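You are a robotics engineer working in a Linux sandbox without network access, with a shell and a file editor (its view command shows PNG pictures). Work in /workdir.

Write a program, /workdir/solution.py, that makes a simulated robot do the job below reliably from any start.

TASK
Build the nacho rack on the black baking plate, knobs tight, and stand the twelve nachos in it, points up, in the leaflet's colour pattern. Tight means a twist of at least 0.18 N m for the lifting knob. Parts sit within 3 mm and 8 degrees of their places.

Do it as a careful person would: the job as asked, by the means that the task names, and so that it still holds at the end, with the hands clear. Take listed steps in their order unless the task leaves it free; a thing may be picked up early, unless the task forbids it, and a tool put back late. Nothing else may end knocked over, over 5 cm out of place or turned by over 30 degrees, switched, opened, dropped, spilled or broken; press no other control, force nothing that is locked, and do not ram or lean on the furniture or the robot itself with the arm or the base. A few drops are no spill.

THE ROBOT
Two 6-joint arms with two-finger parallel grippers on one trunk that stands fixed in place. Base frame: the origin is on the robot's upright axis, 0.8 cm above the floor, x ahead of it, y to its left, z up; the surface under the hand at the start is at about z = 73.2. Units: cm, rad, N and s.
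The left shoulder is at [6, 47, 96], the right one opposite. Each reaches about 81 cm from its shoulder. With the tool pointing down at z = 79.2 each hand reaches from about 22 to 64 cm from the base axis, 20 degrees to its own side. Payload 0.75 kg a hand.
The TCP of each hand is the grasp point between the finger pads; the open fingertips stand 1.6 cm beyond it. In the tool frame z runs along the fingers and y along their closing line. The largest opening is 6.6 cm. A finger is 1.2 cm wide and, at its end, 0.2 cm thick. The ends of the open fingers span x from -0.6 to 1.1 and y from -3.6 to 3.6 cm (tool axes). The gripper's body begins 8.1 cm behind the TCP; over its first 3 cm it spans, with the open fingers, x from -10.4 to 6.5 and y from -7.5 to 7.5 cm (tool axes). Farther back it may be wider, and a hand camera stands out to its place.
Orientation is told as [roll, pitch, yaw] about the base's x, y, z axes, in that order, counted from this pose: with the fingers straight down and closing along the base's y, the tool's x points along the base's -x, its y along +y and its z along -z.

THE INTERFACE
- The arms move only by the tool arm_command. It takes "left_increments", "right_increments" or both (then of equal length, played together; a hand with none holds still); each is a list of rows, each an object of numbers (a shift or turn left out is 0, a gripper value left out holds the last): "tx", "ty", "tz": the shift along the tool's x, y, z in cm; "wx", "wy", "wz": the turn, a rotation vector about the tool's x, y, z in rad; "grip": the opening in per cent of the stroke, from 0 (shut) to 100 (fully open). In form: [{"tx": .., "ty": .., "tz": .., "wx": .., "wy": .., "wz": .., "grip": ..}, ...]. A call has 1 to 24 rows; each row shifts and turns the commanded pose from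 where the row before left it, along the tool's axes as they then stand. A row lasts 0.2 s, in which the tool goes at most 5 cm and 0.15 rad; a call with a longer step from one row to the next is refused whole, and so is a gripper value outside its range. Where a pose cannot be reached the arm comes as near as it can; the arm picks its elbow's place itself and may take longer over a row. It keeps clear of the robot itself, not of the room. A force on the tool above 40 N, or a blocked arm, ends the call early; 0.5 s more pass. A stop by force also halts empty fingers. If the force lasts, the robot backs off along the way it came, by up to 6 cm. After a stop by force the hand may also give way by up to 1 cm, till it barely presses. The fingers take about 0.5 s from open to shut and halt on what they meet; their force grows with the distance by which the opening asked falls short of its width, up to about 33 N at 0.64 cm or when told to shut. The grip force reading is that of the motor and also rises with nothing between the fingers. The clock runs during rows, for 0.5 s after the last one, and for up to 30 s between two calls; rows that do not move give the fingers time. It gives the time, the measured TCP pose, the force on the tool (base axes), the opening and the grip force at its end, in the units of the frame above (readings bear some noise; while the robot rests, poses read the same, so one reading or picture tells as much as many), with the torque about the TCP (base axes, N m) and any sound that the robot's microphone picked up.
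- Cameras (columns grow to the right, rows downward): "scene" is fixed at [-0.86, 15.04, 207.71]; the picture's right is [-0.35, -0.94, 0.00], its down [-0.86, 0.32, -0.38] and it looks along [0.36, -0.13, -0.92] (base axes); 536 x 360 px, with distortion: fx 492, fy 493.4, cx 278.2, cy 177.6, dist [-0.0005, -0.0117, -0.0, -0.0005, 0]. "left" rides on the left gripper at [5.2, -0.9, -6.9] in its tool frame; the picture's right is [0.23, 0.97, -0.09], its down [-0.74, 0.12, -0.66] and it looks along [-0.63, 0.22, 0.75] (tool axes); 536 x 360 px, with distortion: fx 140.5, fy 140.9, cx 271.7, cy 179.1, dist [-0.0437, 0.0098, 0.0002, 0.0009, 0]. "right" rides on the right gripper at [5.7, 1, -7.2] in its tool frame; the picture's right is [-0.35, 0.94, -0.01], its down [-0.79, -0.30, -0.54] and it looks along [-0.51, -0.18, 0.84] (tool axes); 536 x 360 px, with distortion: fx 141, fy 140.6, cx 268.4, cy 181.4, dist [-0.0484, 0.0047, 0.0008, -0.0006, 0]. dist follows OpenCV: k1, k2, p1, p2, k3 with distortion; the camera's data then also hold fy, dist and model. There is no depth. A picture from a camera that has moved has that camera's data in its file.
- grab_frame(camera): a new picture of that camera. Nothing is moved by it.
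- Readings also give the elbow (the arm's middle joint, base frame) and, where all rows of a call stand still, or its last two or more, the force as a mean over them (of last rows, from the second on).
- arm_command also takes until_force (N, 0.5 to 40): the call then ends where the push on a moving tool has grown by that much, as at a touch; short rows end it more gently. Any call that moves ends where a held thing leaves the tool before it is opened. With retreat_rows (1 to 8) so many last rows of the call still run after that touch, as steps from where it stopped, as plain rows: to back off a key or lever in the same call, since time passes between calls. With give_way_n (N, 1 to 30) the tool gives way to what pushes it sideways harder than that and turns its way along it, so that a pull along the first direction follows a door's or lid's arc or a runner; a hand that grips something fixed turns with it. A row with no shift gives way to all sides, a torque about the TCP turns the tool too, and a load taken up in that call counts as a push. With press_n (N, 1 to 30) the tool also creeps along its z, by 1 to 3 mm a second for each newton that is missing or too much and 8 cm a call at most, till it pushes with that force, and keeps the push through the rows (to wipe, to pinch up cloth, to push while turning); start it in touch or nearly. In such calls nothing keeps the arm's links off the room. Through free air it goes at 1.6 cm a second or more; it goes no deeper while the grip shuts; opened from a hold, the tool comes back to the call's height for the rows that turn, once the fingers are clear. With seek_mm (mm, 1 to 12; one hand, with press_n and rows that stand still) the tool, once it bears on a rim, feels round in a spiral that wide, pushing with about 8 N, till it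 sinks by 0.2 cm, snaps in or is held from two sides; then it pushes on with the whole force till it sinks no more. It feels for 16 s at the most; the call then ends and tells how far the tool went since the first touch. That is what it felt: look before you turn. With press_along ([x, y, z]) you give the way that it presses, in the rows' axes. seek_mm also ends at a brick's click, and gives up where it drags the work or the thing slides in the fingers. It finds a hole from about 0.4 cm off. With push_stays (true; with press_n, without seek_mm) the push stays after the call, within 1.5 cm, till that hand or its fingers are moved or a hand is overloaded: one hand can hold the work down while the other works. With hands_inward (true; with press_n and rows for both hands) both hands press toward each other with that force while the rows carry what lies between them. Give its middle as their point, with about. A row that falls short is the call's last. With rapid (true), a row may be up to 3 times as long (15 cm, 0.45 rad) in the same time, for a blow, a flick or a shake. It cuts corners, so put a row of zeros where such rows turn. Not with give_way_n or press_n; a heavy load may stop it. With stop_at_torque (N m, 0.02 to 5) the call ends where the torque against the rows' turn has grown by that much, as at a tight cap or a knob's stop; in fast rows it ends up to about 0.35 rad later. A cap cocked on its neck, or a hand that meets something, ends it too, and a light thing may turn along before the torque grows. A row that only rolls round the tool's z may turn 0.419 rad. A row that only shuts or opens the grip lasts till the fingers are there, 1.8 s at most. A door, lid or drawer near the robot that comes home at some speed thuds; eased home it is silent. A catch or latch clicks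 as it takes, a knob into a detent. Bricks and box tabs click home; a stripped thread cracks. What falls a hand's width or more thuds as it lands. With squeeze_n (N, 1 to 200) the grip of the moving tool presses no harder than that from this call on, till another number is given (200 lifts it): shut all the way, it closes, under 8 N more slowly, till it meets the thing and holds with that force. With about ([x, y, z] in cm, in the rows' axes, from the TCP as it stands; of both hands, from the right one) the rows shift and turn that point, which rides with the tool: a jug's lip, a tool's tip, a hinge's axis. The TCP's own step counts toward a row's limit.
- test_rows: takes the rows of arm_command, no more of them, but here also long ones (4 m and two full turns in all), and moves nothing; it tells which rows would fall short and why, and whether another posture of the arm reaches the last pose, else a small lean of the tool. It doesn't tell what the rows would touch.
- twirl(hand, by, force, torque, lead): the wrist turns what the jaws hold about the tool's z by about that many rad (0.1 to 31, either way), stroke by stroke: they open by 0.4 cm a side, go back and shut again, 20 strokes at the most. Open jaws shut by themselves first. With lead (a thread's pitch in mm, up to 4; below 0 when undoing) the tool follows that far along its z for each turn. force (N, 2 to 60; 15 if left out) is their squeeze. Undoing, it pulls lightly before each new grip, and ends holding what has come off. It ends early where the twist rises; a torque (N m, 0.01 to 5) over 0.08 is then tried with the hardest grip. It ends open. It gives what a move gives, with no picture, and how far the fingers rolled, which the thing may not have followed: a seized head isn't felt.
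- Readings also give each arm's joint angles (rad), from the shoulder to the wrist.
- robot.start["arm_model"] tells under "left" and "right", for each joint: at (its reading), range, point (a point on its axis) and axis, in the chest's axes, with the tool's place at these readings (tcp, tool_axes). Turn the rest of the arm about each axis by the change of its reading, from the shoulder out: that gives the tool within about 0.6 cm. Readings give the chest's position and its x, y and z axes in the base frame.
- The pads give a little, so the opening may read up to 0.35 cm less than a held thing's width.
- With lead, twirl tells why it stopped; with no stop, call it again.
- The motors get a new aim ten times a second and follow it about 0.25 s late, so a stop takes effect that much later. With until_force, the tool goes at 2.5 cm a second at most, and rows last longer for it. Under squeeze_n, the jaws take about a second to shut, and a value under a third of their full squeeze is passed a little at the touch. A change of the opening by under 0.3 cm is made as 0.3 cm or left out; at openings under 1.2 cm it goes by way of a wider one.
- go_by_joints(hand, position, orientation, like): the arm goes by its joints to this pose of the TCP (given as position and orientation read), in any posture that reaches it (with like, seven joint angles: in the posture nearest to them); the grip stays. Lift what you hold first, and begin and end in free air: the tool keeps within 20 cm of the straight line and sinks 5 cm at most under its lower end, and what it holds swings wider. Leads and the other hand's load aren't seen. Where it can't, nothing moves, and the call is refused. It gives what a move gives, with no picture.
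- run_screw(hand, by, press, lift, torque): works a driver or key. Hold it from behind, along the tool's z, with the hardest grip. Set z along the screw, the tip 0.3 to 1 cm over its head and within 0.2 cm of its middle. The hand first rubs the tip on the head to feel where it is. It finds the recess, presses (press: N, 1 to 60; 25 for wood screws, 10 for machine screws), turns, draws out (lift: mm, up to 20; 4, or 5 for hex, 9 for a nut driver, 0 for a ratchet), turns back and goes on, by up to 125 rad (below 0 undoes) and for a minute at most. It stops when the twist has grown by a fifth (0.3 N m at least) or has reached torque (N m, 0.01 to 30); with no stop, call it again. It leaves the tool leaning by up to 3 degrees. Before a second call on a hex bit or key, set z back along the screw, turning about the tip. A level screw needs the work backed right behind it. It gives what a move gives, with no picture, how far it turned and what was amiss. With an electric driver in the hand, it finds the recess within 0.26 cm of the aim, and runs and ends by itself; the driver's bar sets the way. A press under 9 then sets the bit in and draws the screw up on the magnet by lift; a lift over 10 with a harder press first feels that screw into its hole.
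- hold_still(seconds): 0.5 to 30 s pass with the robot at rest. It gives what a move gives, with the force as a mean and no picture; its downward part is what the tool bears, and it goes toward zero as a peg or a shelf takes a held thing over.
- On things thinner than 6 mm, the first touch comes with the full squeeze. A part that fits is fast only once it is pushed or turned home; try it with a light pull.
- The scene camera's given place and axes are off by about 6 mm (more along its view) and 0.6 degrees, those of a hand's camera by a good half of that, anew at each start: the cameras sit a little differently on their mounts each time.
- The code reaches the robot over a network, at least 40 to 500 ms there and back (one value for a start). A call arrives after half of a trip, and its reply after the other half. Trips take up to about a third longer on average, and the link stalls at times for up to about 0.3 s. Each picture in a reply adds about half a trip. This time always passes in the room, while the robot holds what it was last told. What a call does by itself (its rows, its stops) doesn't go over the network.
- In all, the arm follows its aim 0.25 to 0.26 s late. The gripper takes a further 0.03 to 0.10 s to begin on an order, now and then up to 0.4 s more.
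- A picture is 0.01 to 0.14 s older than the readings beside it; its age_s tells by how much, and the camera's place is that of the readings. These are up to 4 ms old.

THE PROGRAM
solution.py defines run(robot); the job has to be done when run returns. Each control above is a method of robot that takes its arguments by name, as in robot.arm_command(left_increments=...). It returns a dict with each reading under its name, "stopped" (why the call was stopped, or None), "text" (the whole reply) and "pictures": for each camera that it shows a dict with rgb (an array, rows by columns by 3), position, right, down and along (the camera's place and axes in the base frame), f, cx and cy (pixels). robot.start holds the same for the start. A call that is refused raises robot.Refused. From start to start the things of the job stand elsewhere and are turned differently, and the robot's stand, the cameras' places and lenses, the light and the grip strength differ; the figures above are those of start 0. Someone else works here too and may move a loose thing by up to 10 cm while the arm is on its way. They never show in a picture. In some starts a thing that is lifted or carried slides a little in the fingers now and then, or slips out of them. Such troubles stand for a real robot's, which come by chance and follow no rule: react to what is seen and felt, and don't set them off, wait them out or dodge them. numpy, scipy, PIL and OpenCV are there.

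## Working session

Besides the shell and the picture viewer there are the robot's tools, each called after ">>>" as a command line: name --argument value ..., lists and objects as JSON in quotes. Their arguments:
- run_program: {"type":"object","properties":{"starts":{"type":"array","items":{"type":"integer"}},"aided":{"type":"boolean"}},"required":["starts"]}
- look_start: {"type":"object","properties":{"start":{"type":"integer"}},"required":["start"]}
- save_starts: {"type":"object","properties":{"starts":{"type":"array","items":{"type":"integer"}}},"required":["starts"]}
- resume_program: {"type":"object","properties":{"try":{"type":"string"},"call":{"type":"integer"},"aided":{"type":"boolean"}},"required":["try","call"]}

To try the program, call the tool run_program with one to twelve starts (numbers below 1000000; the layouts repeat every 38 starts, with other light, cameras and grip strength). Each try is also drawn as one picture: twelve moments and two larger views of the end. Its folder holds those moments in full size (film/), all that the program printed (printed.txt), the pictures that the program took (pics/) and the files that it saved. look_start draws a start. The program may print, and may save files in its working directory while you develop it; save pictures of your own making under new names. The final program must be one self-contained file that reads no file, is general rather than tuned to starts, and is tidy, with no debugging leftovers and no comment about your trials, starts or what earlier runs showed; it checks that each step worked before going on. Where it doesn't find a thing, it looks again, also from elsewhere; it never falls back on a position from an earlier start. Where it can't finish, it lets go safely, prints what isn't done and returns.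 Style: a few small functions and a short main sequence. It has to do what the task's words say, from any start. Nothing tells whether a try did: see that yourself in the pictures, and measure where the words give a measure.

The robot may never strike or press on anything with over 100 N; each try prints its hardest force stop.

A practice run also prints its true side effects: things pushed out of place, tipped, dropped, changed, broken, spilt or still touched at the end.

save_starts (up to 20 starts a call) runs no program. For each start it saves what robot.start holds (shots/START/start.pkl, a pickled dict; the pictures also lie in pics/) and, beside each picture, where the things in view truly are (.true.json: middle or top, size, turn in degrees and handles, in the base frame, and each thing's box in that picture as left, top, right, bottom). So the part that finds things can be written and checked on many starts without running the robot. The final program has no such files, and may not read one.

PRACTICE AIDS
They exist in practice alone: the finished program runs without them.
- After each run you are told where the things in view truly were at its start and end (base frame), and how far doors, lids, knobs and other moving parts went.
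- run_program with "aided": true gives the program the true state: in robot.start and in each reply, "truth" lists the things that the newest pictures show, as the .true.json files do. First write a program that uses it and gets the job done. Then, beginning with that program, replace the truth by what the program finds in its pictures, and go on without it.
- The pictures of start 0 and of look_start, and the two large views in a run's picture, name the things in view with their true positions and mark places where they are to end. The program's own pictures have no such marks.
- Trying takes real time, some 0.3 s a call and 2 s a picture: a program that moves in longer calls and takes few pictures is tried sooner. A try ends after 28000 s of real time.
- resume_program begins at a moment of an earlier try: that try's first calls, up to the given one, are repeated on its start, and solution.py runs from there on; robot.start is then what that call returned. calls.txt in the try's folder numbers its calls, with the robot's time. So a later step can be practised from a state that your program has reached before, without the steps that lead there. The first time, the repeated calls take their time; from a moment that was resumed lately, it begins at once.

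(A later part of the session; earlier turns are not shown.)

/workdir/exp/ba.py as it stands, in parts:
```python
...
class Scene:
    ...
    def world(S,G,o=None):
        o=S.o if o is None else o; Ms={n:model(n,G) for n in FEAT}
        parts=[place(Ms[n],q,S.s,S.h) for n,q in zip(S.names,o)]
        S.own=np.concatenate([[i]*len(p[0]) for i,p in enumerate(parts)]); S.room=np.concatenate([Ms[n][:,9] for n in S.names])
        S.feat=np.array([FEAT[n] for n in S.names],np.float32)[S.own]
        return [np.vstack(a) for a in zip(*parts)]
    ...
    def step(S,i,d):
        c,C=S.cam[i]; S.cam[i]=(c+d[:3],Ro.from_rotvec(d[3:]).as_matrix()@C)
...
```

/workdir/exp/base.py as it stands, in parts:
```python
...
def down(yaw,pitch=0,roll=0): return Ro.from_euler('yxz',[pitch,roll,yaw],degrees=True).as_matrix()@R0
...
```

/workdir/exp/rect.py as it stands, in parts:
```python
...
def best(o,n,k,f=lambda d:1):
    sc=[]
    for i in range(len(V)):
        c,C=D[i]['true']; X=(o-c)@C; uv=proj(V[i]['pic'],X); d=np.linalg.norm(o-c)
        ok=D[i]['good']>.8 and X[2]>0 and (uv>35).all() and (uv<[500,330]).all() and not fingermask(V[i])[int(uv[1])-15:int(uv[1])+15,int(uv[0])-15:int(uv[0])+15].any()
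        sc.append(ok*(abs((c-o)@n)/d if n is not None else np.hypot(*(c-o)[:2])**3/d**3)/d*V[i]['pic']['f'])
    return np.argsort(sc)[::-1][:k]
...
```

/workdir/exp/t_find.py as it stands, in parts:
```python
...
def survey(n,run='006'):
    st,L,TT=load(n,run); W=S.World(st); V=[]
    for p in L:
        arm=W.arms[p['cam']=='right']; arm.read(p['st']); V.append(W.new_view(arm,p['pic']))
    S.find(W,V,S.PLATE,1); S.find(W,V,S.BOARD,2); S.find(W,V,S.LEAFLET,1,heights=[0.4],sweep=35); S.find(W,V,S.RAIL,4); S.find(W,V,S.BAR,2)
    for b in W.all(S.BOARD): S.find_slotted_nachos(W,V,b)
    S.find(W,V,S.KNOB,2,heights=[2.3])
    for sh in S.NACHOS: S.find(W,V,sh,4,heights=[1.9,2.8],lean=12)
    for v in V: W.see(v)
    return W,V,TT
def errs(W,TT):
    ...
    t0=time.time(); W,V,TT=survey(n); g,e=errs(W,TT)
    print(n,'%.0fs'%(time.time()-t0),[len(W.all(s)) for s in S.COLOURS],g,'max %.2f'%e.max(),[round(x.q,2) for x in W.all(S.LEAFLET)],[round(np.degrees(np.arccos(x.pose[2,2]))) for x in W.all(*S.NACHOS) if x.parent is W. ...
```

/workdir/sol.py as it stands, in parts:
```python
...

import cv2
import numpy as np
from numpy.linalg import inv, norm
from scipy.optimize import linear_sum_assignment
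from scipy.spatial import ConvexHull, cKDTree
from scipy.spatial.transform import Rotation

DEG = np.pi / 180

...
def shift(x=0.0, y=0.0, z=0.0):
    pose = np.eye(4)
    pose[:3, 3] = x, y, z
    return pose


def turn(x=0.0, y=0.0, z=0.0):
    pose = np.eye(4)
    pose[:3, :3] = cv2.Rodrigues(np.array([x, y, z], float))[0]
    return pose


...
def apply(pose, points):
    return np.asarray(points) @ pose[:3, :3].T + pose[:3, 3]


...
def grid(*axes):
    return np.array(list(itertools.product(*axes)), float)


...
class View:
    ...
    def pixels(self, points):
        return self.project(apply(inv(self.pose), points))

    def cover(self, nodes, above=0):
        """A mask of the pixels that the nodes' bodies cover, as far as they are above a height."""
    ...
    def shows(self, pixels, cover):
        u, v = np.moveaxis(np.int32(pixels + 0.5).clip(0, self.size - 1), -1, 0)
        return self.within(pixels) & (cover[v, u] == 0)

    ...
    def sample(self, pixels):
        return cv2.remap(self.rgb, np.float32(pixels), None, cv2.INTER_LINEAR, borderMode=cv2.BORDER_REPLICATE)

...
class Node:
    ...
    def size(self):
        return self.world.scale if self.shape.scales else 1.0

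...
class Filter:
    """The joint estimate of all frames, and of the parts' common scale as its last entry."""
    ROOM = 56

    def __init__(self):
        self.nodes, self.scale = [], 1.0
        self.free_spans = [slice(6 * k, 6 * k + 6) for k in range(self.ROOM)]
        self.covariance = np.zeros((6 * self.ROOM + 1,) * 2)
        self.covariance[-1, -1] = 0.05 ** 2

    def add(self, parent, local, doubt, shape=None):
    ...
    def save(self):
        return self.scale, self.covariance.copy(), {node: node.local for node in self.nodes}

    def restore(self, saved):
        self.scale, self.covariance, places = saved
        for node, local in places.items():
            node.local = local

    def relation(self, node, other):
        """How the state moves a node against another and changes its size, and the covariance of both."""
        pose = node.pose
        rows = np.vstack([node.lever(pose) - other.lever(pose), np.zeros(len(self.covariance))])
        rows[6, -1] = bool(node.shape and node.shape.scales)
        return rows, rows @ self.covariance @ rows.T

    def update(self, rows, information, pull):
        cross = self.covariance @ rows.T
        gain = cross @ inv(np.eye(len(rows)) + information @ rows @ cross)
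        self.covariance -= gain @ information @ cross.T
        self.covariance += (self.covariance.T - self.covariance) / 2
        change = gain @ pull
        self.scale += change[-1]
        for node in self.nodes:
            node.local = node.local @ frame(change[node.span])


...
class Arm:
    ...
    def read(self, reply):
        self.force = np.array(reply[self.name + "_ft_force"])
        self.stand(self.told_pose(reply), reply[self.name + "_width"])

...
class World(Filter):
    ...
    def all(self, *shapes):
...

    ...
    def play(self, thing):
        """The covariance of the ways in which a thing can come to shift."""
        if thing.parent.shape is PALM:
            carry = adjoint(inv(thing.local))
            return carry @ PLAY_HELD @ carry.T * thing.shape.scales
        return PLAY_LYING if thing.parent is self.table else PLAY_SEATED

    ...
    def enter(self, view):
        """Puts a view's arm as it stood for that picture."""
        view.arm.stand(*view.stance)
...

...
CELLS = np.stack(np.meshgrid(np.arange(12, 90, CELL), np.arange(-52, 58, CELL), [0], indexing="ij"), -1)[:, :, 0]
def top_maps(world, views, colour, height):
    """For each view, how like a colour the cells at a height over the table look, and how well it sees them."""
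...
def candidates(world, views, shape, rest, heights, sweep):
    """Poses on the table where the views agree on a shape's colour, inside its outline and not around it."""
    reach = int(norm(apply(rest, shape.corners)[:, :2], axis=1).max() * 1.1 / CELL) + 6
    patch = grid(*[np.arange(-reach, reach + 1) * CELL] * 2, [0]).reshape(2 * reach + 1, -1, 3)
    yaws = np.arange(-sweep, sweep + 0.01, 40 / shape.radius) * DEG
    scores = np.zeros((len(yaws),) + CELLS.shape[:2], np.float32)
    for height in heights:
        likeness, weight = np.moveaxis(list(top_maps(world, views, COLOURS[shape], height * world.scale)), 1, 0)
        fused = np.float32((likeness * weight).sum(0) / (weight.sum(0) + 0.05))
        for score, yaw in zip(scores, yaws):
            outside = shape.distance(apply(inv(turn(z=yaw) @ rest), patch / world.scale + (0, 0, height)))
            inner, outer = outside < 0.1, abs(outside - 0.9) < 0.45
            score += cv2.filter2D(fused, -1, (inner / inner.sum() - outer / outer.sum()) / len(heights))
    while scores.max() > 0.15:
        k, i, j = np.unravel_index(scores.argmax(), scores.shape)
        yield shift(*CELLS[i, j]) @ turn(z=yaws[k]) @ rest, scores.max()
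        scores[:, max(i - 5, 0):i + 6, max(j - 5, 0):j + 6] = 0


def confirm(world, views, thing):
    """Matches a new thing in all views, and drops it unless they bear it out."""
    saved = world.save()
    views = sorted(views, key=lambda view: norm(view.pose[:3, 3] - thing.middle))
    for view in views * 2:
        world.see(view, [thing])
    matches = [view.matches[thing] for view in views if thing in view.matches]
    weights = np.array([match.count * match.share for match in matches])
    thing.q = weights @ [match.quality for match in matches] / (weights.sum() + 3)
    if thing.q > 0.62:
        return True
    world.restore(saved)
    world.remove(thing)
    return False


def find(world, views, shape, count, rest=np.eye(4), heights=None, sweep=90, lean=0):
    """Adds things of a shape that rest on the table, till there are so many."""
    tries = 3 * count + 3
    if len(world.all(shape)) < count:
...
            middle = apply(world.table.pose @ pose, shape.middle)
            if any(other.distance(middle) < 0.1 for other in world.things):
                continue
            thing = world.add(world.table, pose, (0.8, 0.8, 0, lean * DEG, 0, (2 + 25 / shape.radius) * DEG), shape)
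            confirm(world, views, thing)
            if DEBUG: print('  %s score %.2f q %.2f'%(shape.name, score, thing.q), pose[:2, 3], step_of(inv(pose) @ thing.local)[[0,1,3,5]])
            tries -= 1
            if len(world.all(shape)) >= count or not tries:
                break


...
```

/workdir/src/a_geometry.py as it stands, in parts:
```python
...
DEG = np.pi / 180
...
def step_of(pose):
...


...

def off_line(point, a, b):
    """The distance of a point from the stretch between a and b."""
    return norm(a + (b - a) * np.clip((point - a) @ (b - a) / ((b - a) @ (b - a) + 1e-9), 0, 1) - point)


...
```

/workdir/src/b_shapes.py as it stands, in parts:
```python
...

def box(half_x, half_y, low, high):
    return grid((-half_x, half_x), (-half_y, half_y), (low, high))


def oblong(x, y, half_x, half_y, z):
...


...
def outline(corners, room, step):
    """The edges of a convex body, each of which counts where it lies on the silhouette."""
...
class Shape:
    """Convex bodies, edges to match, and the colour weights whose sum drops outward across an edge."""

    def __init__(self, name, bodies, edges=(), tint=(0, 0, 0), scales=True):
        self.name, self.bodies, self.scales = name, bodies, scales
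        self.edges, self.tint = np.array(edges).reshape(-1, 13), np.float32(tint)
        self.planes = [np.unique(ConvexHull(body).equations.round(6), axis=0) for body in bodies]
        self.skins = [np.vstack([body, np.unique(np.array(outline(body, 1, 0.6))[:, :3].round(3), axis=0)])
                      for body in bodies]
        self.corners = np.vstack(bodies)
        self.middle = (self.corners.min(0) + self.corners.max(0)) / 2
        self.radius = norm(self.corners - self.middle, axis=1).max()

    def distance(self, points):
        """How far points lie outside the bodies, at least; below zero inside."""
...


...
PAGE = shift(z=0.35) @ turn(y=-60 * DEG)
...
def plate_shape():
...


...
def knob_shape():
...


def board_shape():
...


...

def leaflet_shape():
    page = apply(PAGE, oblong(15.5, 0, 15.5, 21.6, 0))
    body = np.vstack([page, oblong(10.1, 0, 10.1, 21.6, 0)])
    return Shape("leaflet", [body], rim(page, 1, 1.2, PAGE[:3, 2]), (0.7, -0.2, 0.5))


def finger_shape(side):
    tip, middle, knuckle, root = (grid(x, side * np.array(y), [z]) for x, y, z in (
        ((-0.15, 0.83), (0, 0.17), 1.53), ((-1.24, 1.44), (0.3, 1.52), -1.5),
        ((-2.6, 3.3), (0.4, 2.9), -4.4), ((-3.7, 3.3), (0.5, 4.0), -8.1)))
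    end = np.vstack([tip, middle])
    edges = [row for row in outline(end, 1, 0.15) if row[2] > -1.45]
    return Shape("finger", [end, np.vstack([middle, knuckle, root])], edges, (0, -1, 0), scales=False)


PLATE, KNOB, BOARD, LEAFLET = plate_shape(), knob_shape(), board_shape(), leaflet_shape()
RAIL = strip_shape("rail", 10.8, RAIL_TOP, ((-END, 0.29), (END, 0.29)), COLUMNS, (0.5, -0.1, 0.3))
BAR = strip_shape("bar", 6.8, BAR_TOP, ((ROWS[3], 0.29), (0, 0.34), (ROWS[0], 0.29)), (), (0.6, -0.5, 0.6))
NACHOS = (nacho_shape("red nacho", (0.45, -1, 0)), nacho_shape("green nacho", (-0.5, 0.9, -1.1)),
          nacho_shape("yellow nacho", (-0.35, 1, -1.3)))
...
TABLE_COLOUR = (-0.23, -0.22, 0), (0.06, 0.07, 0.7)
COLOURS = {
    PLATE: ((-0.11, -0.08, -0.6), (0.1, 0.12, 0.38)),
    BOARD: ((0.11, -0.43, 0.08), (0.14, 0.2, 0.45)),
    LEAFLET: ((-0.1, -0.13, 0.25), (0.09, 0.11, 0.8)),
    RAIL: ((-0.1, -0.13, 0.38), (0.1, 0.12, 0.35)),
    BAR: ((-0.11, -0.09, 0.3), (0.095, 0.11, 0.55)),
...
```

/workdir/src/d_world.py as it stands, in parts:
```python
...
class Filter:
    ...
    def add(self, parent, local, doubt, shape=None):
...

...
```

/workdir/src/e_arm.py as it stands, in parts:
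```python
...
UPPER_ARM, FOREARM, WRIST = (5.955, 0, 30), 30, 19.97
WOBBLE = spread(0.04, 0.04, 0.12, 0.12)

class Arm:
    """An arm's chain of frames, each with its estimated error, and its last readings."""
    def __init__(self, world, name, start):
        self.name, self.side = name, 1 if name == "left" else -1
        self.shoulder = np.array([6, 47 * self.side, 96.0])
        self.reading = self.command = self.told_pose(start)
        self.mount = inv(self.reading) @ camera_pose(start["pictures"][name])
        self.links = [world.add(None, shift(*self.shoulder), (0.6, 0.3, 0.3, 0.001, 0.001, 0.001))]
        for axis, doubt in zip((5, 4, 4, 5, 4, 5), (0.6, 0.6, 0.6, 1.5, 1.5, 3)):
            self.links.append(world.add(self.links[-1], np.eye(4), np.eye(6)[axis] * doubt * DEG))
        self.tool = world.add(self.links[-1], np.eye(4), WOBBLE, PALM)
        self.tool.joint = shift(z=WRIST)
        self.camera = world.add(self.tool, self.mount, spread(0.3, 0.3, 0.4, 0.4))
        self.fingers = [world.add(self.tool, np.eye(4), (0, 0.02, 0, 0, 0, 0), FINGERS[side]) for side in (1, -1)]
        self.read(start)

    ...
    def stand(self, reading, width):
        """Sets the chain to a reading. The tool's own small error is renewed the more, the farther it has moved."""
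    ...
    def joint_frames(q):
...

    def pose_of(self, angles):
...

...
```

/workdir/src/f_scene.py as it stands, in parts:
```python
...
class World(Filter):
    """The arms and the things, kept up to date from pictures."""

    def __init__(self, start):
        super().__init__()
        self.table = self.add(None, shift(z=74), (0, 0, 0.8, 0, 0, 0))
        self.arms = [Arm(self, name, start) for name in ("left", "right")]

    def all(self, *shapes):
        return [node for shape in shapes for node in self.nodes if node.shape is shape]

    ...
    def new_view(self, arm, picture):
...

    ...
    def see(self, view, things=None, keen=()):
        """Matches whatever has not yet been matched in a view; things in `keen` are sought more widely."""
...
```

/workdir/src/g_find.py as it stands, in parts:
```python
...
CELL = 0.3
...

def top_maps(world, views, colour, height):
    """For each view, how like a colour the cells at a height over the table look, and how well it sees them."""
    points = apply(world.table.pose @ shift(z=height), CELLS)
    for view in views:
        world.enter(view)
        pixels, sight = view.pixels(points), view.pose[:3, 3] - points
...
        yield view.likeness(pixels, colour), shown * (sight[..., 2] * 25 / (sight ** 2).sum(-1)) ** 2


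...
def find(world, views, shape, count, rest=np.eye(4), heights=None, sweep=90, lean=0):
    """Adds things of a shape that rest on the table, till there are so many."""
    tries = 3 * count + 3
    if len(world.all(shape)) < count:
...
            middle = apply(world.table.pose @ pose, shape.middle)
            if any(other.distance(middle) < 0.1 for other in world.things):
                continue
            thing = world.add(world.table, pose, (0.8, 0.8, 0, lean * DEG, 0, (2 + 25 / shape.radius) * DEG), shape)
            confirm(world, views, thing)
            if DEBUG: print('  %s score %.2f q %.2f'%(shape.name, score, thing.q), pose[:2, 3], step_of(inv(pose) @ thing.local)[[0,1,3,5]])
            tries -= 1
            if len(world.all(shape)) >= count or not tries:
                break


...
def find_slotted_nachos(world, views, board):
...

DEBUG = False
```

```bash
cd /workdir && python - <<'E'
import re
def sub(f,*pairs):
    s=open(f).read()
    for a,b in pairs:
        assert a in s,(f,a); s=s.replace(a,b)
    open(f,'w').write(s)
open('/workdir/ed.py','w').write('''def sub(f,*pairs):
    f='/workdir/'+f; s=open(f).read()
    for a,b in zip(pairs[::2],pairs[1::2]):
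        if a not in s: print('NOT FOUND in',f,':',a[:70]); continue
        s=s.replace(a,b)
    open(f,'w').write(s)
def cut(f,a,b,new):
    """replace from a up to (not including) b; b=None: to the end"""
    f='/workdir/'+f; s=open(f).read(); i=s.index(a); j=len(s) if b is None else s.index(b,i+1)
    open(f,'w').write(s[:i]+new+s[j:])
''')
E
python - <<'E'
from ed import *
sub('src/b_shapes.py',"scales=True","family=PARTS","self.bodies, self.scales = name, bodies, scales","self.bodies, self.family = name, bodies, family","scales=False","family=ROBOT",
 "(0.7, -0.2, 0.5))","(0.7, -0.2, 0.5), PAPER)","def box(","ROBOT, PARTS, PAPER = -3, -2, -1  # families of things that share one scale\n\n\ndef box(")
sub('src/d_world.py',"self.world.scale if self.shape.scales else 1.0","self.world.sizes[self.shape.family]",
 "and of the parts' common scale as its last entry","with the families' scales as its last entries",
 "self.nodes, self.scale = [], 1.0","self.nodes, self.sizes = [], np.ones(3)",
 """np.zeros((6 * self.ROOM + 1,) * 2)
        self.covariance[-1, -1] = 0.05 ** 2
""","""np.diag(np.r_[np.zeros(6 * self.ROOM), 0, 0.05, 0.05] ** 2)

    @property
    def scale(self):
        return self.sizes[PARTS]
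""","return self.scale, self.cov","return self.sizes, self.cov","self.scale, self.covariance, places","self.sizes, self.covariance, places",
"rows[6, -1] = bool(node.shape and node.shape.scales)","rows[6, node.shape.family] = 1","self.scale += change[-1]","self.sizes = self.sizes + change[-3:]")
sub('src/f_scene.py',"* thing.shape.scales","* (thing.shape.family != ROBOT)")
cut('src/g_find.py',"    while scores.max()","def confirm",'''    best, yaws = scores.max(0) * world.surface, yaws[scores.argmax(0)]
    while best.max() > 0.15:
        cell = np.unravel_index(best.argmax(), best.shape)
        pose = shift(*CELLS[cell]) @ turn(z=yaws[cell]) @ rest
        yield pose, best.max()
        best[(shape.distance(apply(inv(pose), CELLS)) < 1) & (norm(CELLS - CELLS[cell], axis=-1) < 6)] = 0


def map_table(world, views):
    """Notes which cells show the bare table, and which lie within its outline."""
    likeness, weight = np.moveaxis(list(top_maps(world, views, TABLE_COLOUR, 0)), 1, 0)
    bare = np.uint8((likeness * weight).sum(0) / (weight.sum(0) + 0.01) > 0.4)
    bare = cv2.morphologyEx(bare, cv2.MORPH_OPEN, np.ones((7, 7)))
    hull = cv2.convexHull(cv2.findNonZero(bare)) if bare.any() else np.zeros((1, 2), np.int32)
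    world.bare, world.surface = bare, cv2.fillConvexPoly(np.zeros_like(bare), hull, 1)


''')
sub('src/g_find.py',"(0.8, 0.8, 0, lean","(0.8, 0.6 + shape.radius / 20, 0, lean","tries = 3 * count + 3","tries = 4 * count + 3")
sub('exp/t_find.py',"S.find(W,V,S.PLATE,1)","S.map_table(W,V); S.find(W,V,S.PLATE,1)","S.find(W,V,S.LEAFLET,1,heights=[0.4],sweep=35); S.find(W,V,S.RAIL,4)","S.find(W,V,S.RAIL,4); S.find(W,V,S.LEAFLET,1,heights=[0.4],sweep=35)",
"    return W,V,TT","    S.map_table(W,V)\n    return W,V,TT","round(x.q,2) for","'%.2f %.3f'%(x.q,x.size) for")
open('exp/t_find.py','a').write('''    import cv2
    cv2.imwrite(f'/tmp/bare{n:02}.png',(W.bare*155+W.surface*100)[::-1,::-1])
    for x in W.all(S.LEAFLET):
        P=S.apply(x.pose,S.apply(S.PAGE,S.grid(np.arange(31,0,-.1),np.arange(21.6,-21.6,-.1),[0]))*x.size).reshape(310,-1,3); acc=0; ws=1e-9
        for v in V:
            W.enter(v); u=v.pixels(P); d=v.pose[:3,3]-P; w=v.shows(u,v.cover(v.arm.fingers))*(20*(d@(x.pose@S.PAGE)[:3,2]).clip(0)/(d*d).sum(-1))**6; acc=acc+v.sample(u)*w[...,None]; ws=ws+w
        cv2.imwrite(f'/tmp/page{n:02}.png',(acc/ws[...,None]*[180,160,180])[...,::-1].clip(0,255))
''')
E
OUT=sol.py ./build.sh; rm -f /tmp/page*; (python exp/t_find.py 0 4 10 14 17 21 & python exp/t_find.py 22 25 27 29 32 35; wait) 2>&1 | grep -v WARN; python mont.py v/a.png 4 1 /tmp/page*.png; python mont.py v/b.png 4 1 /tmp/bare*.png
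```

```text
22 12s [1, 2, 1, 4, 2, 2, 4, 4, 4] [-0.03 -0.41 -0.01 -0.29] max 0.08 ['0.71 0.867'] [1] minq 0.71
25 9s [1, 2, 1, 4, 2, 1, 4, 4, 4] [0.05 0.23 0.2  0.23] max 0.14 ['0.97 1.048'] [] minq 0.92
27 12s [1, 2, 1, 4, 2, 2, 4, 4, 3] [ 0.03 -0.28 -0.04 -0.32] max 0.07 ['0.98 1.002'] [] minq 0.87
29 10s [1, 2, 1, 4, 2, 1, 4, 4, 4] [ 0.   -0.34 -0.07 -0.35] max 0.23 ['0.98 1.008'] [2] minq 0.82
32 11s [1, 2, 1, 4, 2, 2, 4, 4, 4] [ 0.11 -0.03 -0.06  0.01] max 0.18 ['0.72 0.959'] [] minq 0.72
35 8s [1, 2, 1, 4, 2, 2, 4, 4, 4] [-0.3  -0.3   0.   -0.17] max 0.11 ['0.74 1.000'] [] minq 0.74
0 11s [1, 2, 1, 4, 2, 2, 4, 4, 4] [-0.23  0.01  0.25  0.06] max 0.11 ['0.89 1.000'] [0] minq 0.74
4 9s [1, 2, 1, 4, 2, 2, 4, 4, 4] [0.15 0.09 0.17 0.1 ] max 0.12 ['0.80 1.000'] [] minq 0.80
10 10s [1, 2, 1, 4, 2, 2, 4, 4, 4] [-0.07 -0.13 -0.03 -0.06] max 0.09 ['0.67 1.000'] [0] minq 0.67
14 11s [1, 2, 1, 4, 2, 2, 4, 4, 4] [-0.15  0.14 -0.05 -0.37] max 5.62 ['0.63 0.929'] [1] minq 0.63
17 12s [1, 2, 1, 4, 2, 2, 4, 4, 4] [-0.09 -0.01  0.06  0.03] max 0.11 ['0.75 0.895'] [0] minq 0.69
21 13s [1, 2, 1, 4, 2, 2, 4, 4, 4] [ 1.15 -0.17  0.01 -0.23] max 5.34 ['0.99 0.929'] [0] minq 0.78
```

View /workdir/v/a.png

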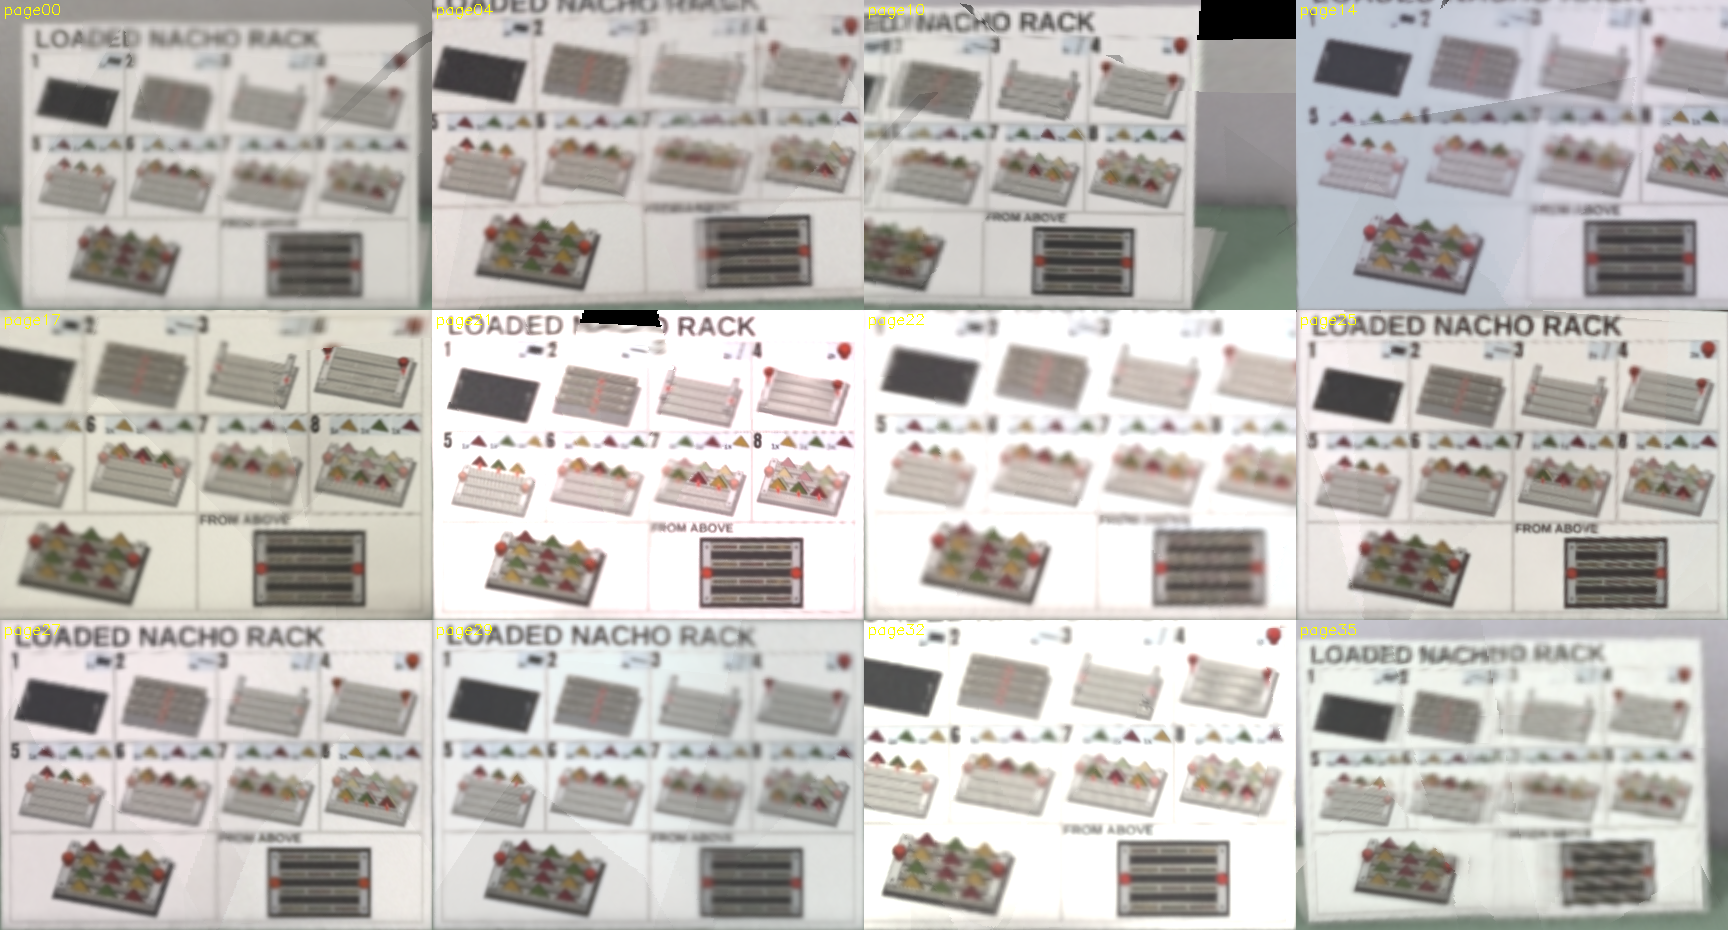

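View /workdir/v/b.png

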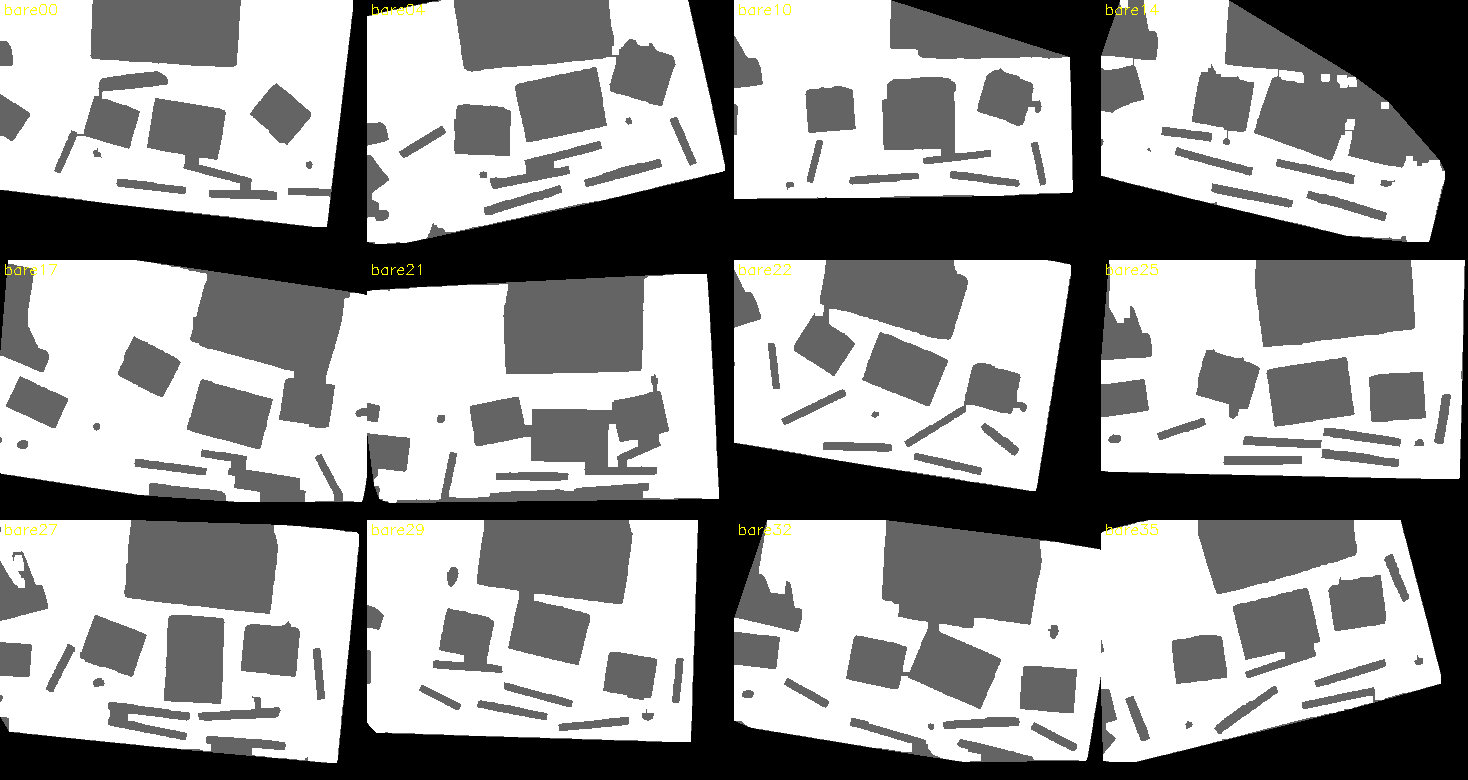

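```bash
cd /workdir && python - <<'E'
from ed import *
sub('src/b_shapes.py',"family=PARTS","scales=True","self.bodies, self.family = name, bodies, family","self.bodies, self.scales = name, bodies, scales","family=ROBOT","scales=False",
 "ROBOT, PARTS, PAPER = -3, -2, -1  # families of things that share one scale\n\n\ndef box(","def box(")
cut('src/b_shapes.py',"def leaflet_shape","def finger_shape","")
sub('src/b_shapes.py',"PLATE, KNOB, BOARD, LEAFLET = plate_shape(), knob_shape(), board_shape(), leaflet_shape()","PLATE, KNOB, BOARD = plate_shape(), knob_shape(), board_shape()",
"PALM =","""LEAFLET = Shape("leaflet", [np.vstack([apply(PAGE, oblong(16, 0, 16, 22, 0)), oblong(10, 0, 10, 22, 0)])], scales=False)
PALM =""","    LEAFLET: ((-0.1, -0.13, 0.25), (0.09, 0.11, 0.8)),\n","")
sub('src/d_world.py',"self.world.sizes[self.shape.family]","self.world.scale if self.shape.scales else 1.0",
 "with the families' scales as its last entries","with the parts' common scale as its last entry",
 "self.nodes, self.sizes = [], np.ones(3)","self.nodes, self.scale = [], 1.0",
 """np.diag(np.r_[np.zeros(6 * self.ROOM), 0, 0.05, 0.05] ** 2)

    @property
    def scale(self):
        return self.sizes[PARTS]
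""","""np.diag(np.r_[np.zeros(6 * self.ROOM), 0.05 ** 2])
""","return self.sizes, self.cov","return self.scale, self.cov","self.sizes, self.covariance, places","self.scale, self.covariance, places",
"rows[6, node.shape.family] = 1","rows[6, -1] = node.shape.scales","self.sizes = self.sizes + change[-3:]","self.scale += change[-1]")
sub('src/f_scene.py',"* (thing.shape.family != ROBOT)","* thing.shape.scales",
"""    def __init__(self, start):
        super().__init__()
""","""    def __init__(self, robot):
        super().__init__()
        self.robot = robot
""","Arm(self, name, start)","Arm(self, name, robot.start)",
"    def all(self","""    def call(self, control, **arguments):
        reply = control(**arguments)
        for arm in self.arms:
            arm.read(reply)
        return reply

    def drive(self, paths, **options):
        \"\"\"Leads the arms' commands through lists of poses. Tells why that was stopped, if it was.\"\"\"
        rows = {arm.name + "_increments": arm.rows(path) for arm, path in paths.items()}
        for first in range(0, max(map(len, rows.values())), 24):
            part = {name: steps[first:first + 24] for name, steps in rows.items()}
            stopped = self.call(self.robot.arm_command, **part, **options)["stopped"]
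            if stopped:
                for arm in paths:
                    arm.anchor(np.zeros(6))
                return stopped
        return None

    def shoot(self, arm):
        return self.new_view(arm, self.robot.grab_frame(camera=arm.name)["pictures"][arm.name])

    def all(self""")
sub('src/e_arm.py',"self.name, self.side = name,","self.world, self.name, self.side = world, name,",
"WOBBLE =","BACKLASH, SAG = np.array([1.5, 13, 6, 3, 2.5, 1.2]) / 1000, np.array([0, 10, 0, 0, 0, 0]) / 1000\nWOBBLE =")
s=open('src/e_arm.py').read().rstrip()+'''

    def angles_for(self, pose):
        """The joint readings at which the tool truly has a pose."""
        angles = self.angles(pose)
        for _ in range(3):
            chain = [joint @ link.local for joint, link in zip(self.joint_frames(angles), self.links[1:])]
            true = np.linalg.multi_dot([self.links[0].pose, *chain, self.tool.joint @ self.tool.local])
            angles = self.angles(self.pose_of(angles) @ inv(true) @ pose)
        return angles

    @property
    def slack(self):
        """How far each joint's command is ahead of the joint."""
        return self.angles(self.command) + SAG - self.angles(self.reading)

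    def anchor(self, slack):
        self.command = self.pose_of(self.angles(self.reading) + slack - SAG)

    def line(self, start, end, pace):
        """Poses on the straight way between two postures, with the wrist turning as its joints allow."""
        a, b = self.pose_of(start)[:3, 3], self.pose_of(end)[:3, 3]
        for count in itertools.count(int(norm(b - a) / pace) + 1):
            poses = [self.pose_of(angles) for angles in np.linspace(start, end, count + 1)]
            for pose, point in zip(poses, np.linspace(a, b, count + 1)):
                pose[:3, 3] = point
            if all(norm(step_of(inv(p) @ q)[3:]) < 0.145 for p, q in zip(poses, poses[1:])):
                return poses[1:]

    def rows(self, path):
        steps = [step_of(inv(a) @ b) for a, b in zip([self.command] + path, path)]
        self.command = path[-1]
        return [dict(zip(("tx", "ty", "tz", "wx", "wy", "wz"), step.round(6).tolist())) for step in steps]

    def move(self, *poses, pace=4.0, free=True, **options):
        """Takes the tool through true poses, and takes up each joint's backlash first."""
        stops = [self.angles(self.reading)] + [self.angles_for(pose) for pose in poses]
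        slack, path = self.slack.clip(-BACKLASH, BACKLASH), []
        for start, end in zip(stops, stops[1:]):
            slack = np.where(abs(end - start) > 0.0005, np.sign(end - start) * BACKLASH, slack)
            path += self.line(self.angles((path or [self.command])[-1]), start + slack - SAG, 4)
            path += self.line(start + slack - SAG, end + slack - SAG, pace)
        stopped = self.world.drive({self: path + path[-1:]}, **options)
        if free and not stopped:
            moved = self.angles(self.reading) - stops[-2]
            self.anchor(np.where(abs(moved) > 0.001, np.sign(moved) * BACKLASH, self.slack.clip(-BACKLASH, BACKLASH)))
        return stopped

    def grip(self, width, **options):
        rows = [{"grip": float(np.clip(width / 0.066, 0, 100))}]
        self.world.call(self.world.robot.arm_command, **{self.name + "_increments": rows}, **options)


'''
open('src/e_arm.py','w').write(s)
sub('src/a_geometry.py',"def off_line","""def downward(x, y, z, yaw=0.0, pitch=0.0):
    \"\"\"A pose of the tool with its fingers down. At yaw 0 its camera is on the side of -x; pitch lowers the camera.\"\"\"
    return shift(x, y, z) @ turn(z=yaw * DEG) @ turn(y=(180 - pitch) * DEG)


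def off_line""")
cut('src/g_find.py',"def top_maps","def confirm",'''def top_map(world, views, colour, height):
    """How like a colour the cells at a height over the table look, as a mean over the views that show them."""
    points, total, weights = apply(world.table.pose @ shift(z=height), CELLS), 0, 0.03
    for view in views:
        world.enter(view)
        pixels, sight = view.pixels(points), view.pose[:3, 3] - points
        shown = view.shows(pixels, view.cover(view.arm.fingers + world.things, points[0, 0, 2] - 0.2))
        weight = shown * (sight[..., 2] * 25 / (sight ** 2).sum(-1)) ** 2
        total, weights = total + weight * view.likeness(pixels, colour), weights + weight
    return np.float32(total / weights)


def candidates(maps, allowed, shape, size, rest, sweep):
    """Poses on the table, best first, at which maps of some heights are high within a shape and low around it."""
    reach = int(norm(apply(rest, shape.corners)[:, :2], axis=1).max() * size / CELL) + 6
    patch = grid(*[np.arange(-reach, reach + 1) * CELL / size] * 2, [0]).reshape(2 * reach + 1, -1, 3)
    yaws = np.arange(-sweep, sweep + 0.01, 35 / shape.radius) * DEG
    scores = np.zeros((len(yaws),) + CELLS.shape[:2], np.float32)
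    for (height, likeness), (score, yaw) in itertools.product(maps.items(), zip(scores, yaws)):
        outside = shape.distance(apply(inv(turn(z=yaw) @ rest), patch + (0, 0, height)))
        inner, outer = outside < 0.1, abs(outside - 0.9) < 0.45
        score += cv2.filter2D(likeness, -1, (inner / inner.sum() - outer / outer.sum()) / len(maps))
    best, yaws = scores.max(0) * allowed, yaws[scores.argmax(0)]
    while best.max() > 0.15:
        cell = np.unravel_index(best.argmax(), best.shape)
        pose = shift(*CELLS[cell]) @ turn(z=yaws[cell]) @ rest
        yield pose, best.max()
        best[(shape.distance(apply(inv(pose), CELLS)) < 1) & (norm(CELLS - CELLS[cell], axis=-1) < 4)] = 0


def map_table(world, views):
    """Notes which cells are bare table, but for the known things, and which lie within its outline."""
    bare = top_map(world, views, TABLE_COLOUR, 0) > 0.3
    for thing in world.things:
        bare |= thing.distance(apply(world.table.pose, CELLS + (0, 0, 0.5))) < 1.5
    bare = cv2.morphologyEx(np.uint8(bare), cv2.MORPH_OPEN, np.ones((7, 7)))
    hull = cv2.convexHull(cv2.findNonZero(bare)) if bare.any() else np.zeros((1, 2), np.int32)
    world.bare = cv2.morphologyEx(bare, cv2.MORPH_CLOSE, np.ones((5, 5)))
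    world.surface = cv2.fillConvexPoly(np.zeros_like(bare), hull, 1)


def find_leaflet(world):
    ahead = (CELLS[..., 0] > 42) & (abs(CELLS[..., 1]) < 30) & world.surface
    for pose, score in candidates({0.2: np.float32(1 - world.bare)}, ahead, LEAFLET, 1, np.eye(4), 35):
        if DEBUG: print('  leaflet %.2f' % score, pose[:2, 3])
        return world.add(world.table, pose, np.zeros(6), LEAFLET)
    return None


''')
sub('src/g_find.py',"""        for pose, score in candidates(world, views, shape, rest, heights or [shape.bodies[0][:, 2].max()], sweep):
""","""        heights = heights or [shape.bodies[0][:, 2].max()]
        maps = {height: top_map(world, views, COLOURS[shape], height * world.scale) for height in heights}
        for pose, score in candidates(maps, world.surface, shape, world.scale, rest, sweep):
""","(0.8, 0.6 + shape.radius / 20, 0, lean * DEG, 0, (2 + 25 / shape.radius) * DEG)","(wide, wide, 0, lean * DEG, 0, (2 + 25 / shape.radius) * DEG)","    tries = 4 * count + 3","    tries, wide = 4 * count + 3, 0.25 + shape.radius / 25")
E
cat > src/h_survey.py <<'E'
# ---------------------------------------------------------------- the survey

# Where the left hand looks from: x, y, height over the table, yaw and pitch. The right hand mirrors it.
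LOOKOUTS = ((38, 38, 19, 0, 0), (52, 36, 21, 0, 15), (46, 36, 19, -85, 0), (47, 20, 21, -10, 15),
            (44, 9, 20, -70, 10), (35, 12, 19, -5, 0), (25, 10, 19, 0, -10), (28, 27, 21, 0, -10))


def rest_pose(world, arm):
    return downward(34, 36 * arm.side, world.table.pose[2, 3] + 22, -60 * arm.side)


def look_round(world, lookouts):
    views = []
    for arm in world.arms:
        for x, y, height, yaw, pitch in lookouts:
            arm.move(downward(x, y * arm.side, world.table.pose[2, 3] + height, yaw * arm.side, pitch))
            views.append(world.shoot(arm))
        arm.move(rest_pose(world, arm))
    return views


def find_all(world, views):
    stances = [(arm.reading, arm.width) for arm in world.arms]
    map_table(world, views)
    for shape, count in ((PLATE, 1), (BOARD, 2), (RAIL, 4), (BAR, 2)):
        find(world, views, shape, count)
    for board in world.all(BOARD):
        find_slotted_nachos(world, views, board)
    find(world, views, KNOB, 2, heights=[2.3], sweep=0)
    for shape in NACHOS:
        find(world, views, shape, 4, heights=[1.9, 2.8], lean=4)
    for view in views:
        world.see(view)
    map_table(world, views)
    find_leaflet(world)
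    for arm, stance in zip(world.arms, stances):
        arm.stand(*stance)


E
cat > exp/x_survey.py <<'E'
import pickle
np.set_printoptions(precision=2,suppress=True,linewidth=200)
class Spy:
    def __init__(s,r): s.r=r; s.start=r.start; s.Refused=r.Refused; s.log=[]
    def __getattr__(s,name):
        def f(**kw):
            out=getattr(s.r,name)(**kw); s.log.append((name,kw,dict(out))); return out
        return f
def run(robot):
    robot=Spy(robot); W=World(robot)
    for arm in W.arms: arm.move(rest_pose(W,arm))
    V=look_round(W,LOOKOUTS); n=len(robot.log); E=[]
    if FINE:
      rng=np.random.default_rng(0)
      for arm in W.arms:
        for k in range(6):
            T=downward(rng.uniform(36,44),arm.side*rng.uniform(2,10),84,-90*arm.side,rng.uniform(0,20)); e=[]
            for P,kw in [(shift(z=6)@T,{}),(shift(z=1)@T,{})]+[(T,{})]*4+[(shift(z=-.4)@T,dict(pace=.3)),(shift(z=-2)@T,dict(pace=.5))]:
                arm.move(P,**kw); e.append(step_of(inv(P)@arm.tool.pose)*[10,10,10,1e3,1e3,1e3])
            E.append(e)
        arm.move(shift(z=10)@T,rest_pose(W,arm))
      print(np.sqrt(np.mean(np.square(E),0)))
    pickle.dump(dict(start=dict(robot.start),log=robot.log,n=n,E=E),open('log.pkl','wb'))
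FINE=True
E
./build.sh exp/x_survey.py; python -c "import solution"
```

```text
(no output)
```

>>> run_program --starts '[1,2,38]' --aided true

```text
start 1: the program ran to its end; ended at 231 s after 134 calls; force stops 0; side effects: none; picture: runs/007_start1/film.png
truly, at the start (base frame, cm): baking plate middle [54.6, -0.2, 77.0], turned -81.0 degrees; slotted rail middle [28.5, 16.4, 75.6], turned -85.0 degrees; slotted rail middle [33.8, -11.1, 75.6], turned -97.0 degrees; slotted rail middle [36.2, 14.3, 75.6], turned 100.0 degrees; slotted rail middle [40.3, -9.9, 75.6], turned 82.0 degrees; clamp bar middle [41.1, 44.8, 75.2], turned -3.0 degrees; clamp bar middle [42.0, -27.7, 75.2], turned -75.0 degrees; spinach nacho middle [56.7, -27.1, 77.6], turned -87.0 degrees; spinach nacho middle [60.8, -26.8, 77.6], turned -87.0 degrees; spinach nacho middle [49.5, 28.7, 77.6], turned 98.0 degrees; spinach nacho middle [64.9, -26.6, 77.6], turned 93.0 degrees; beetroot nacho middle [50.5, 21.4, 77.6], turned 98.0 degrees; beetroot nacho middle [45.5, 28.1, 77.6], turned -82.0 degrees; beetroot nacho middle [46.5, 20.8, 77.6], turned 99.0 degrees; beetroot nacho middle [53.5, 29.3, 77.6], turned 99.0 degrees; corn nacho middle [64.4, -19.2, 77.6], turned 94.0 degrees
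truly, at the end (base frame, cm): baking plate middle [54.6, -0.2, 77.0], turned -81.0 degrees; slotted rail middle [28.5, 16.4, 75.6], turned -85.0 degrees; slotted rail middle [33.8, -11.1, 75.6], turned -97.0 degrees; slotted rail middle [36.2, 14.3, 75.6], turned 100.0 degrees; slotted rail middle [40.3, -9.9, 75.6], turned 82.0 degrees; clamp bar middle [41.1, 44.8, 75.2], turned -3.0 degrees; clamp bar middle [42.0, -27.7, 75.2], turned -75.0 degrees; spinach nacho middle [56.7, -27.1, 77.6], turned -87.0 degrees; spinach nacho middle [60.8, -26.8, 77.6], turned -87.0 degrees; spinach nacho middle [49.5, 28.7, 77.6], turned 98.0 degrees; spinach nacho middle [64.9, -26.6, 77.6], turned 93.0 degrees; beetroot nacho middle [50.5, 21.4, 77.6], turned 98.0 degrees; beetroot nacho middle [45.5, 28.1, 77.6], turned -82.0 degrees; beetroot nacho middle [46.5, 20.8, 77.6], turned 99.0 degrees; beetroot nacho middle [53.5, 29.3, 77.6], turned 99.0 degrees; corn nacho middle [64.4, -19.2, 77.6], turned 94.0 degrees
[[1.35 1.07 2.6  5.92 4.5  3.17]
 [0.97 0.67 1.49 2.93 4.01 3.22]
 [0.94 0.75 0.91 2.78 1.85 3.52]
 [1.22 0.85 1.18 2.18 4.03 3.39]
 [0.77 0.75 1.32 2.07 2.14 2.21]
 [1.18 0.82 1.54 2.3  4.59 2.38]
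 [1.29 0.78 1.82 2.26 4.88 4.27]
 [1.25 1.27 4.28 6.12 6.96 2.76]]

start 2: the program ran to its end; ended at 194 s after 134 calls; force stops 0; side effects: none; picture: runs/007_start2/film.png
truly, at the start (base frame, cm): baking plate middle [55.7, -1.5, 76.1], turned -103.0 degrees; slotted rail middle [39.0, 15.9, 74.6], turned -104.0 degrees; slotted rail middle [34.0, -12.0, 74.6], turned -99.0 degrees; slotted rail middle [44.5, 17.3, 74.6], turned -98.0 degrees; slotted rail middle [38.5, -14.3, 74.6], turned -101.0 degrees; clamp bar middle [70.1, 32.6, 74.2], turned 94.0 degrees; clamp bar middle [44.9, -38.9, 74.2], turned 96.0 degrees; spinach nacho middle [48.8, -26.7, 76.7], turned -105.0 degrees; spinach nacho middle [68.0, 22.8, 76.7], turned -104.0 degrees; spinach nacho middle [58.9, -21.3, 76.7], turned -105.0 degrees; spinach nacho middle [57.8, 17.3, 76.7], turned 76.0 degrees; beetroot nacho middle [50.7, -19.2, 76.7], turned 75.0 degrees; beetroot nacho middle [66.1, 15.3, 76.7], turned 76.0 degrees; beetroot nacho middle [63.8, 23.8, 76.7], turned 77.0 degrees; beetroot nacho middle [54.8, -20.3, 76.7], turned 76.0 degrees; corn nacho middle [59.7, 24.8, 76.7], turned -103.0 degrees
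truly, at the end (base frame, cm): baking plate middle [55.7, -1.5, 76.1], turned -103.0 degrees; slotted rail middle [39.0, 15.9, 74.6], turned -104.0 degrees; slotted rail middle [34.0, -12.0, 74.6], turned -99.0 degrees; slotted rail middle [44.5, 17.3, 74.6], turned -98.0 degrees; slotted rail middle [38.5, -14.3, 74.6], turned -101.0 degrees; clamp bar middle [70.1, 32.6, 74.2], turned 94.0 degrees; clamp bar middle [44.9, -38.9, 74.2], turned 96.0 degrees; spinach nacho middle [48.8, -26.7, 76.7], turned -105.0 degrees; spinach nacho middle [68.0, 22.8, 76.7], turned -104.0 degrees; spinach nacho middle [58.9, -21.3, 76.7], turned -105.0 degrees; spinach nacho middle [57.8, 17.3, 76.7], turned 76.0 degrees; beetroot nacho middle [50.7, -19.2, 76.7], turned 75.0 degrees; beetroot nacho middle [66.1, 15.3, 76.7], turned 76.0 degrees; beetroot nacho middle [63.8, 23.8, 76.7], turned 77.0 degrees; beetroot nacho middle [54.8, -20.3, 76.7], turned 76.0 degrees; corn nacho middle [59.7, 24.8, 76.7], turned -103.0 degrees
[[1.85 1.78 3.5  7.95 8.21 2.17]
 [1.69 1.88 2.5  5.28 4.48 3.05]
 [0.62 0.95 0.79 3.38 4.65 2.78]
 [0.97 1.31 1.68 2.99 4.59 4.38]
 [1.67 0.86 3.48 6.79 6.75 2.4 ]
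 [2.29 1.42 3.67 5.81 7.03 4.42]
 [1.33 0.77 1.86 3.85 3.4  2.9 ]
 [2.73 1.41 4.48 6.48 9.46 4.05]]

start 38: the program ran to its end; ended at 191 s after 134 calls; force stops 0; side effects: none; picture: runs/007_start38/film.png
truly, at the start (base frame, cm): baking plate middle [51.2, 2.1, 75.2], turned -100.0 degrees; slotted rail middle [34.1, 12.5, 74.0], turned -96.0 degrees; slotted rail middle [31.7, -15.1, 74.0], turned -92.0 degrees; slotted rail middle [64.8, 18.0, 74.0], turned -84.0 degrees; slotted rail middle [38.0, -7.4, 74.0], turned -105.0 degrees; clamp bar middle [44.4, 38.2, 73.6], turned -114.0 degrees; clamp bar middle [32.5, -35.2, 73.6], turned -2.0 degrees; spinach nacho middle [50.4, 28.8, 75.7], turned 74.0 degrees; spinach nacho middle [49.2, -24.4, 75.3], turned 41.0 degrees; spinach nacho middle [56.3, -31.3, 75.7], turned 50.0 degrees; spinach nacho middle [57.8, -23.8, 75.7], turned 50.0 degrees; beetroot nacho middle [53.5, -29.0, 75.7], turned 50.0 degrees; beetroot nacho middle [60.6, -26.2, 75.7], turned -130.0 degrees; beetroot nacho middle [53.9, 27.8, 75.7], turned 75.0 degrees; beetroot nacho middle [48.5, 22.4, 75.7], turned 74.0 degrees; corn nacho middle [55.7, 20.3, 75.7], turned -106.0 degrees
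truly, at the end (base frame, cm): baking plate middle [51.2, 2.1, 75.2], turned -100.0 degrees; slotted rail middle [34.1, 12.5, 74.0], turned -96.0 degrees; slotted rail middle [31.7, -15.1, 74.0], turned -92.0 degrees; slotted rail middle [64.8, 18.0, 74.0], turned -84.0 degrees; slotted rail middle [38.0, -7.4, 74.0], turned -105.0 degrees; clamp bar middle [44.4, 38.2, 73.6], turned -114.0 degrees; clamp bar middle [32.5, -35.2, 73.6], turned -2.0 degrees; spinach nacho middle [50.4, 28.8, 75.7], turned 74.0 degrees; spinach nacho middle [49.2, -24.4, 75.3], turned 41.0 degrees; spinach nacho middle [56.3, -31.3, 75.7], turned 50.0 degrees; spinach nacho middle [57.8, -23.8, 75.7], turned 50.0 degrees; beetroot nacho middle [53.5, -29.0, 75.7], turned 50.0 degrees; beetroot nacho middle [60.6, -26.2, 75.7], turned -130.0 degrees; beetroot nacho middle [53.9, 27.8, 75.7], turned 75.0 degrees; beetroot nacho middle [48.5, 22.4, 75.7], turned 74.0 degrees; corn nacho middle [55.7, 20.3, 75.7], turned -106.0 degrees
[[3.11 1.96 4.37 6.31 8.68 3.78]
 [1.85 1.28 2.46 3.95 3.63 2.93]
 [0.84 1.23 1.25 2.16 3.73 2.97]
 [0.88 1.06 2.15 3.95 3.22 2.91]
 [0.65 0.87 1.07 3.06 3.07 3.46]
 [1.58 1.69 3.9  6.5  6.6  3.86]
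 [0.91 1.12 2.39 4.23 5.42 4.86]
 [1.39 1.23 1.37 3.88 5.21 3.66]]
```

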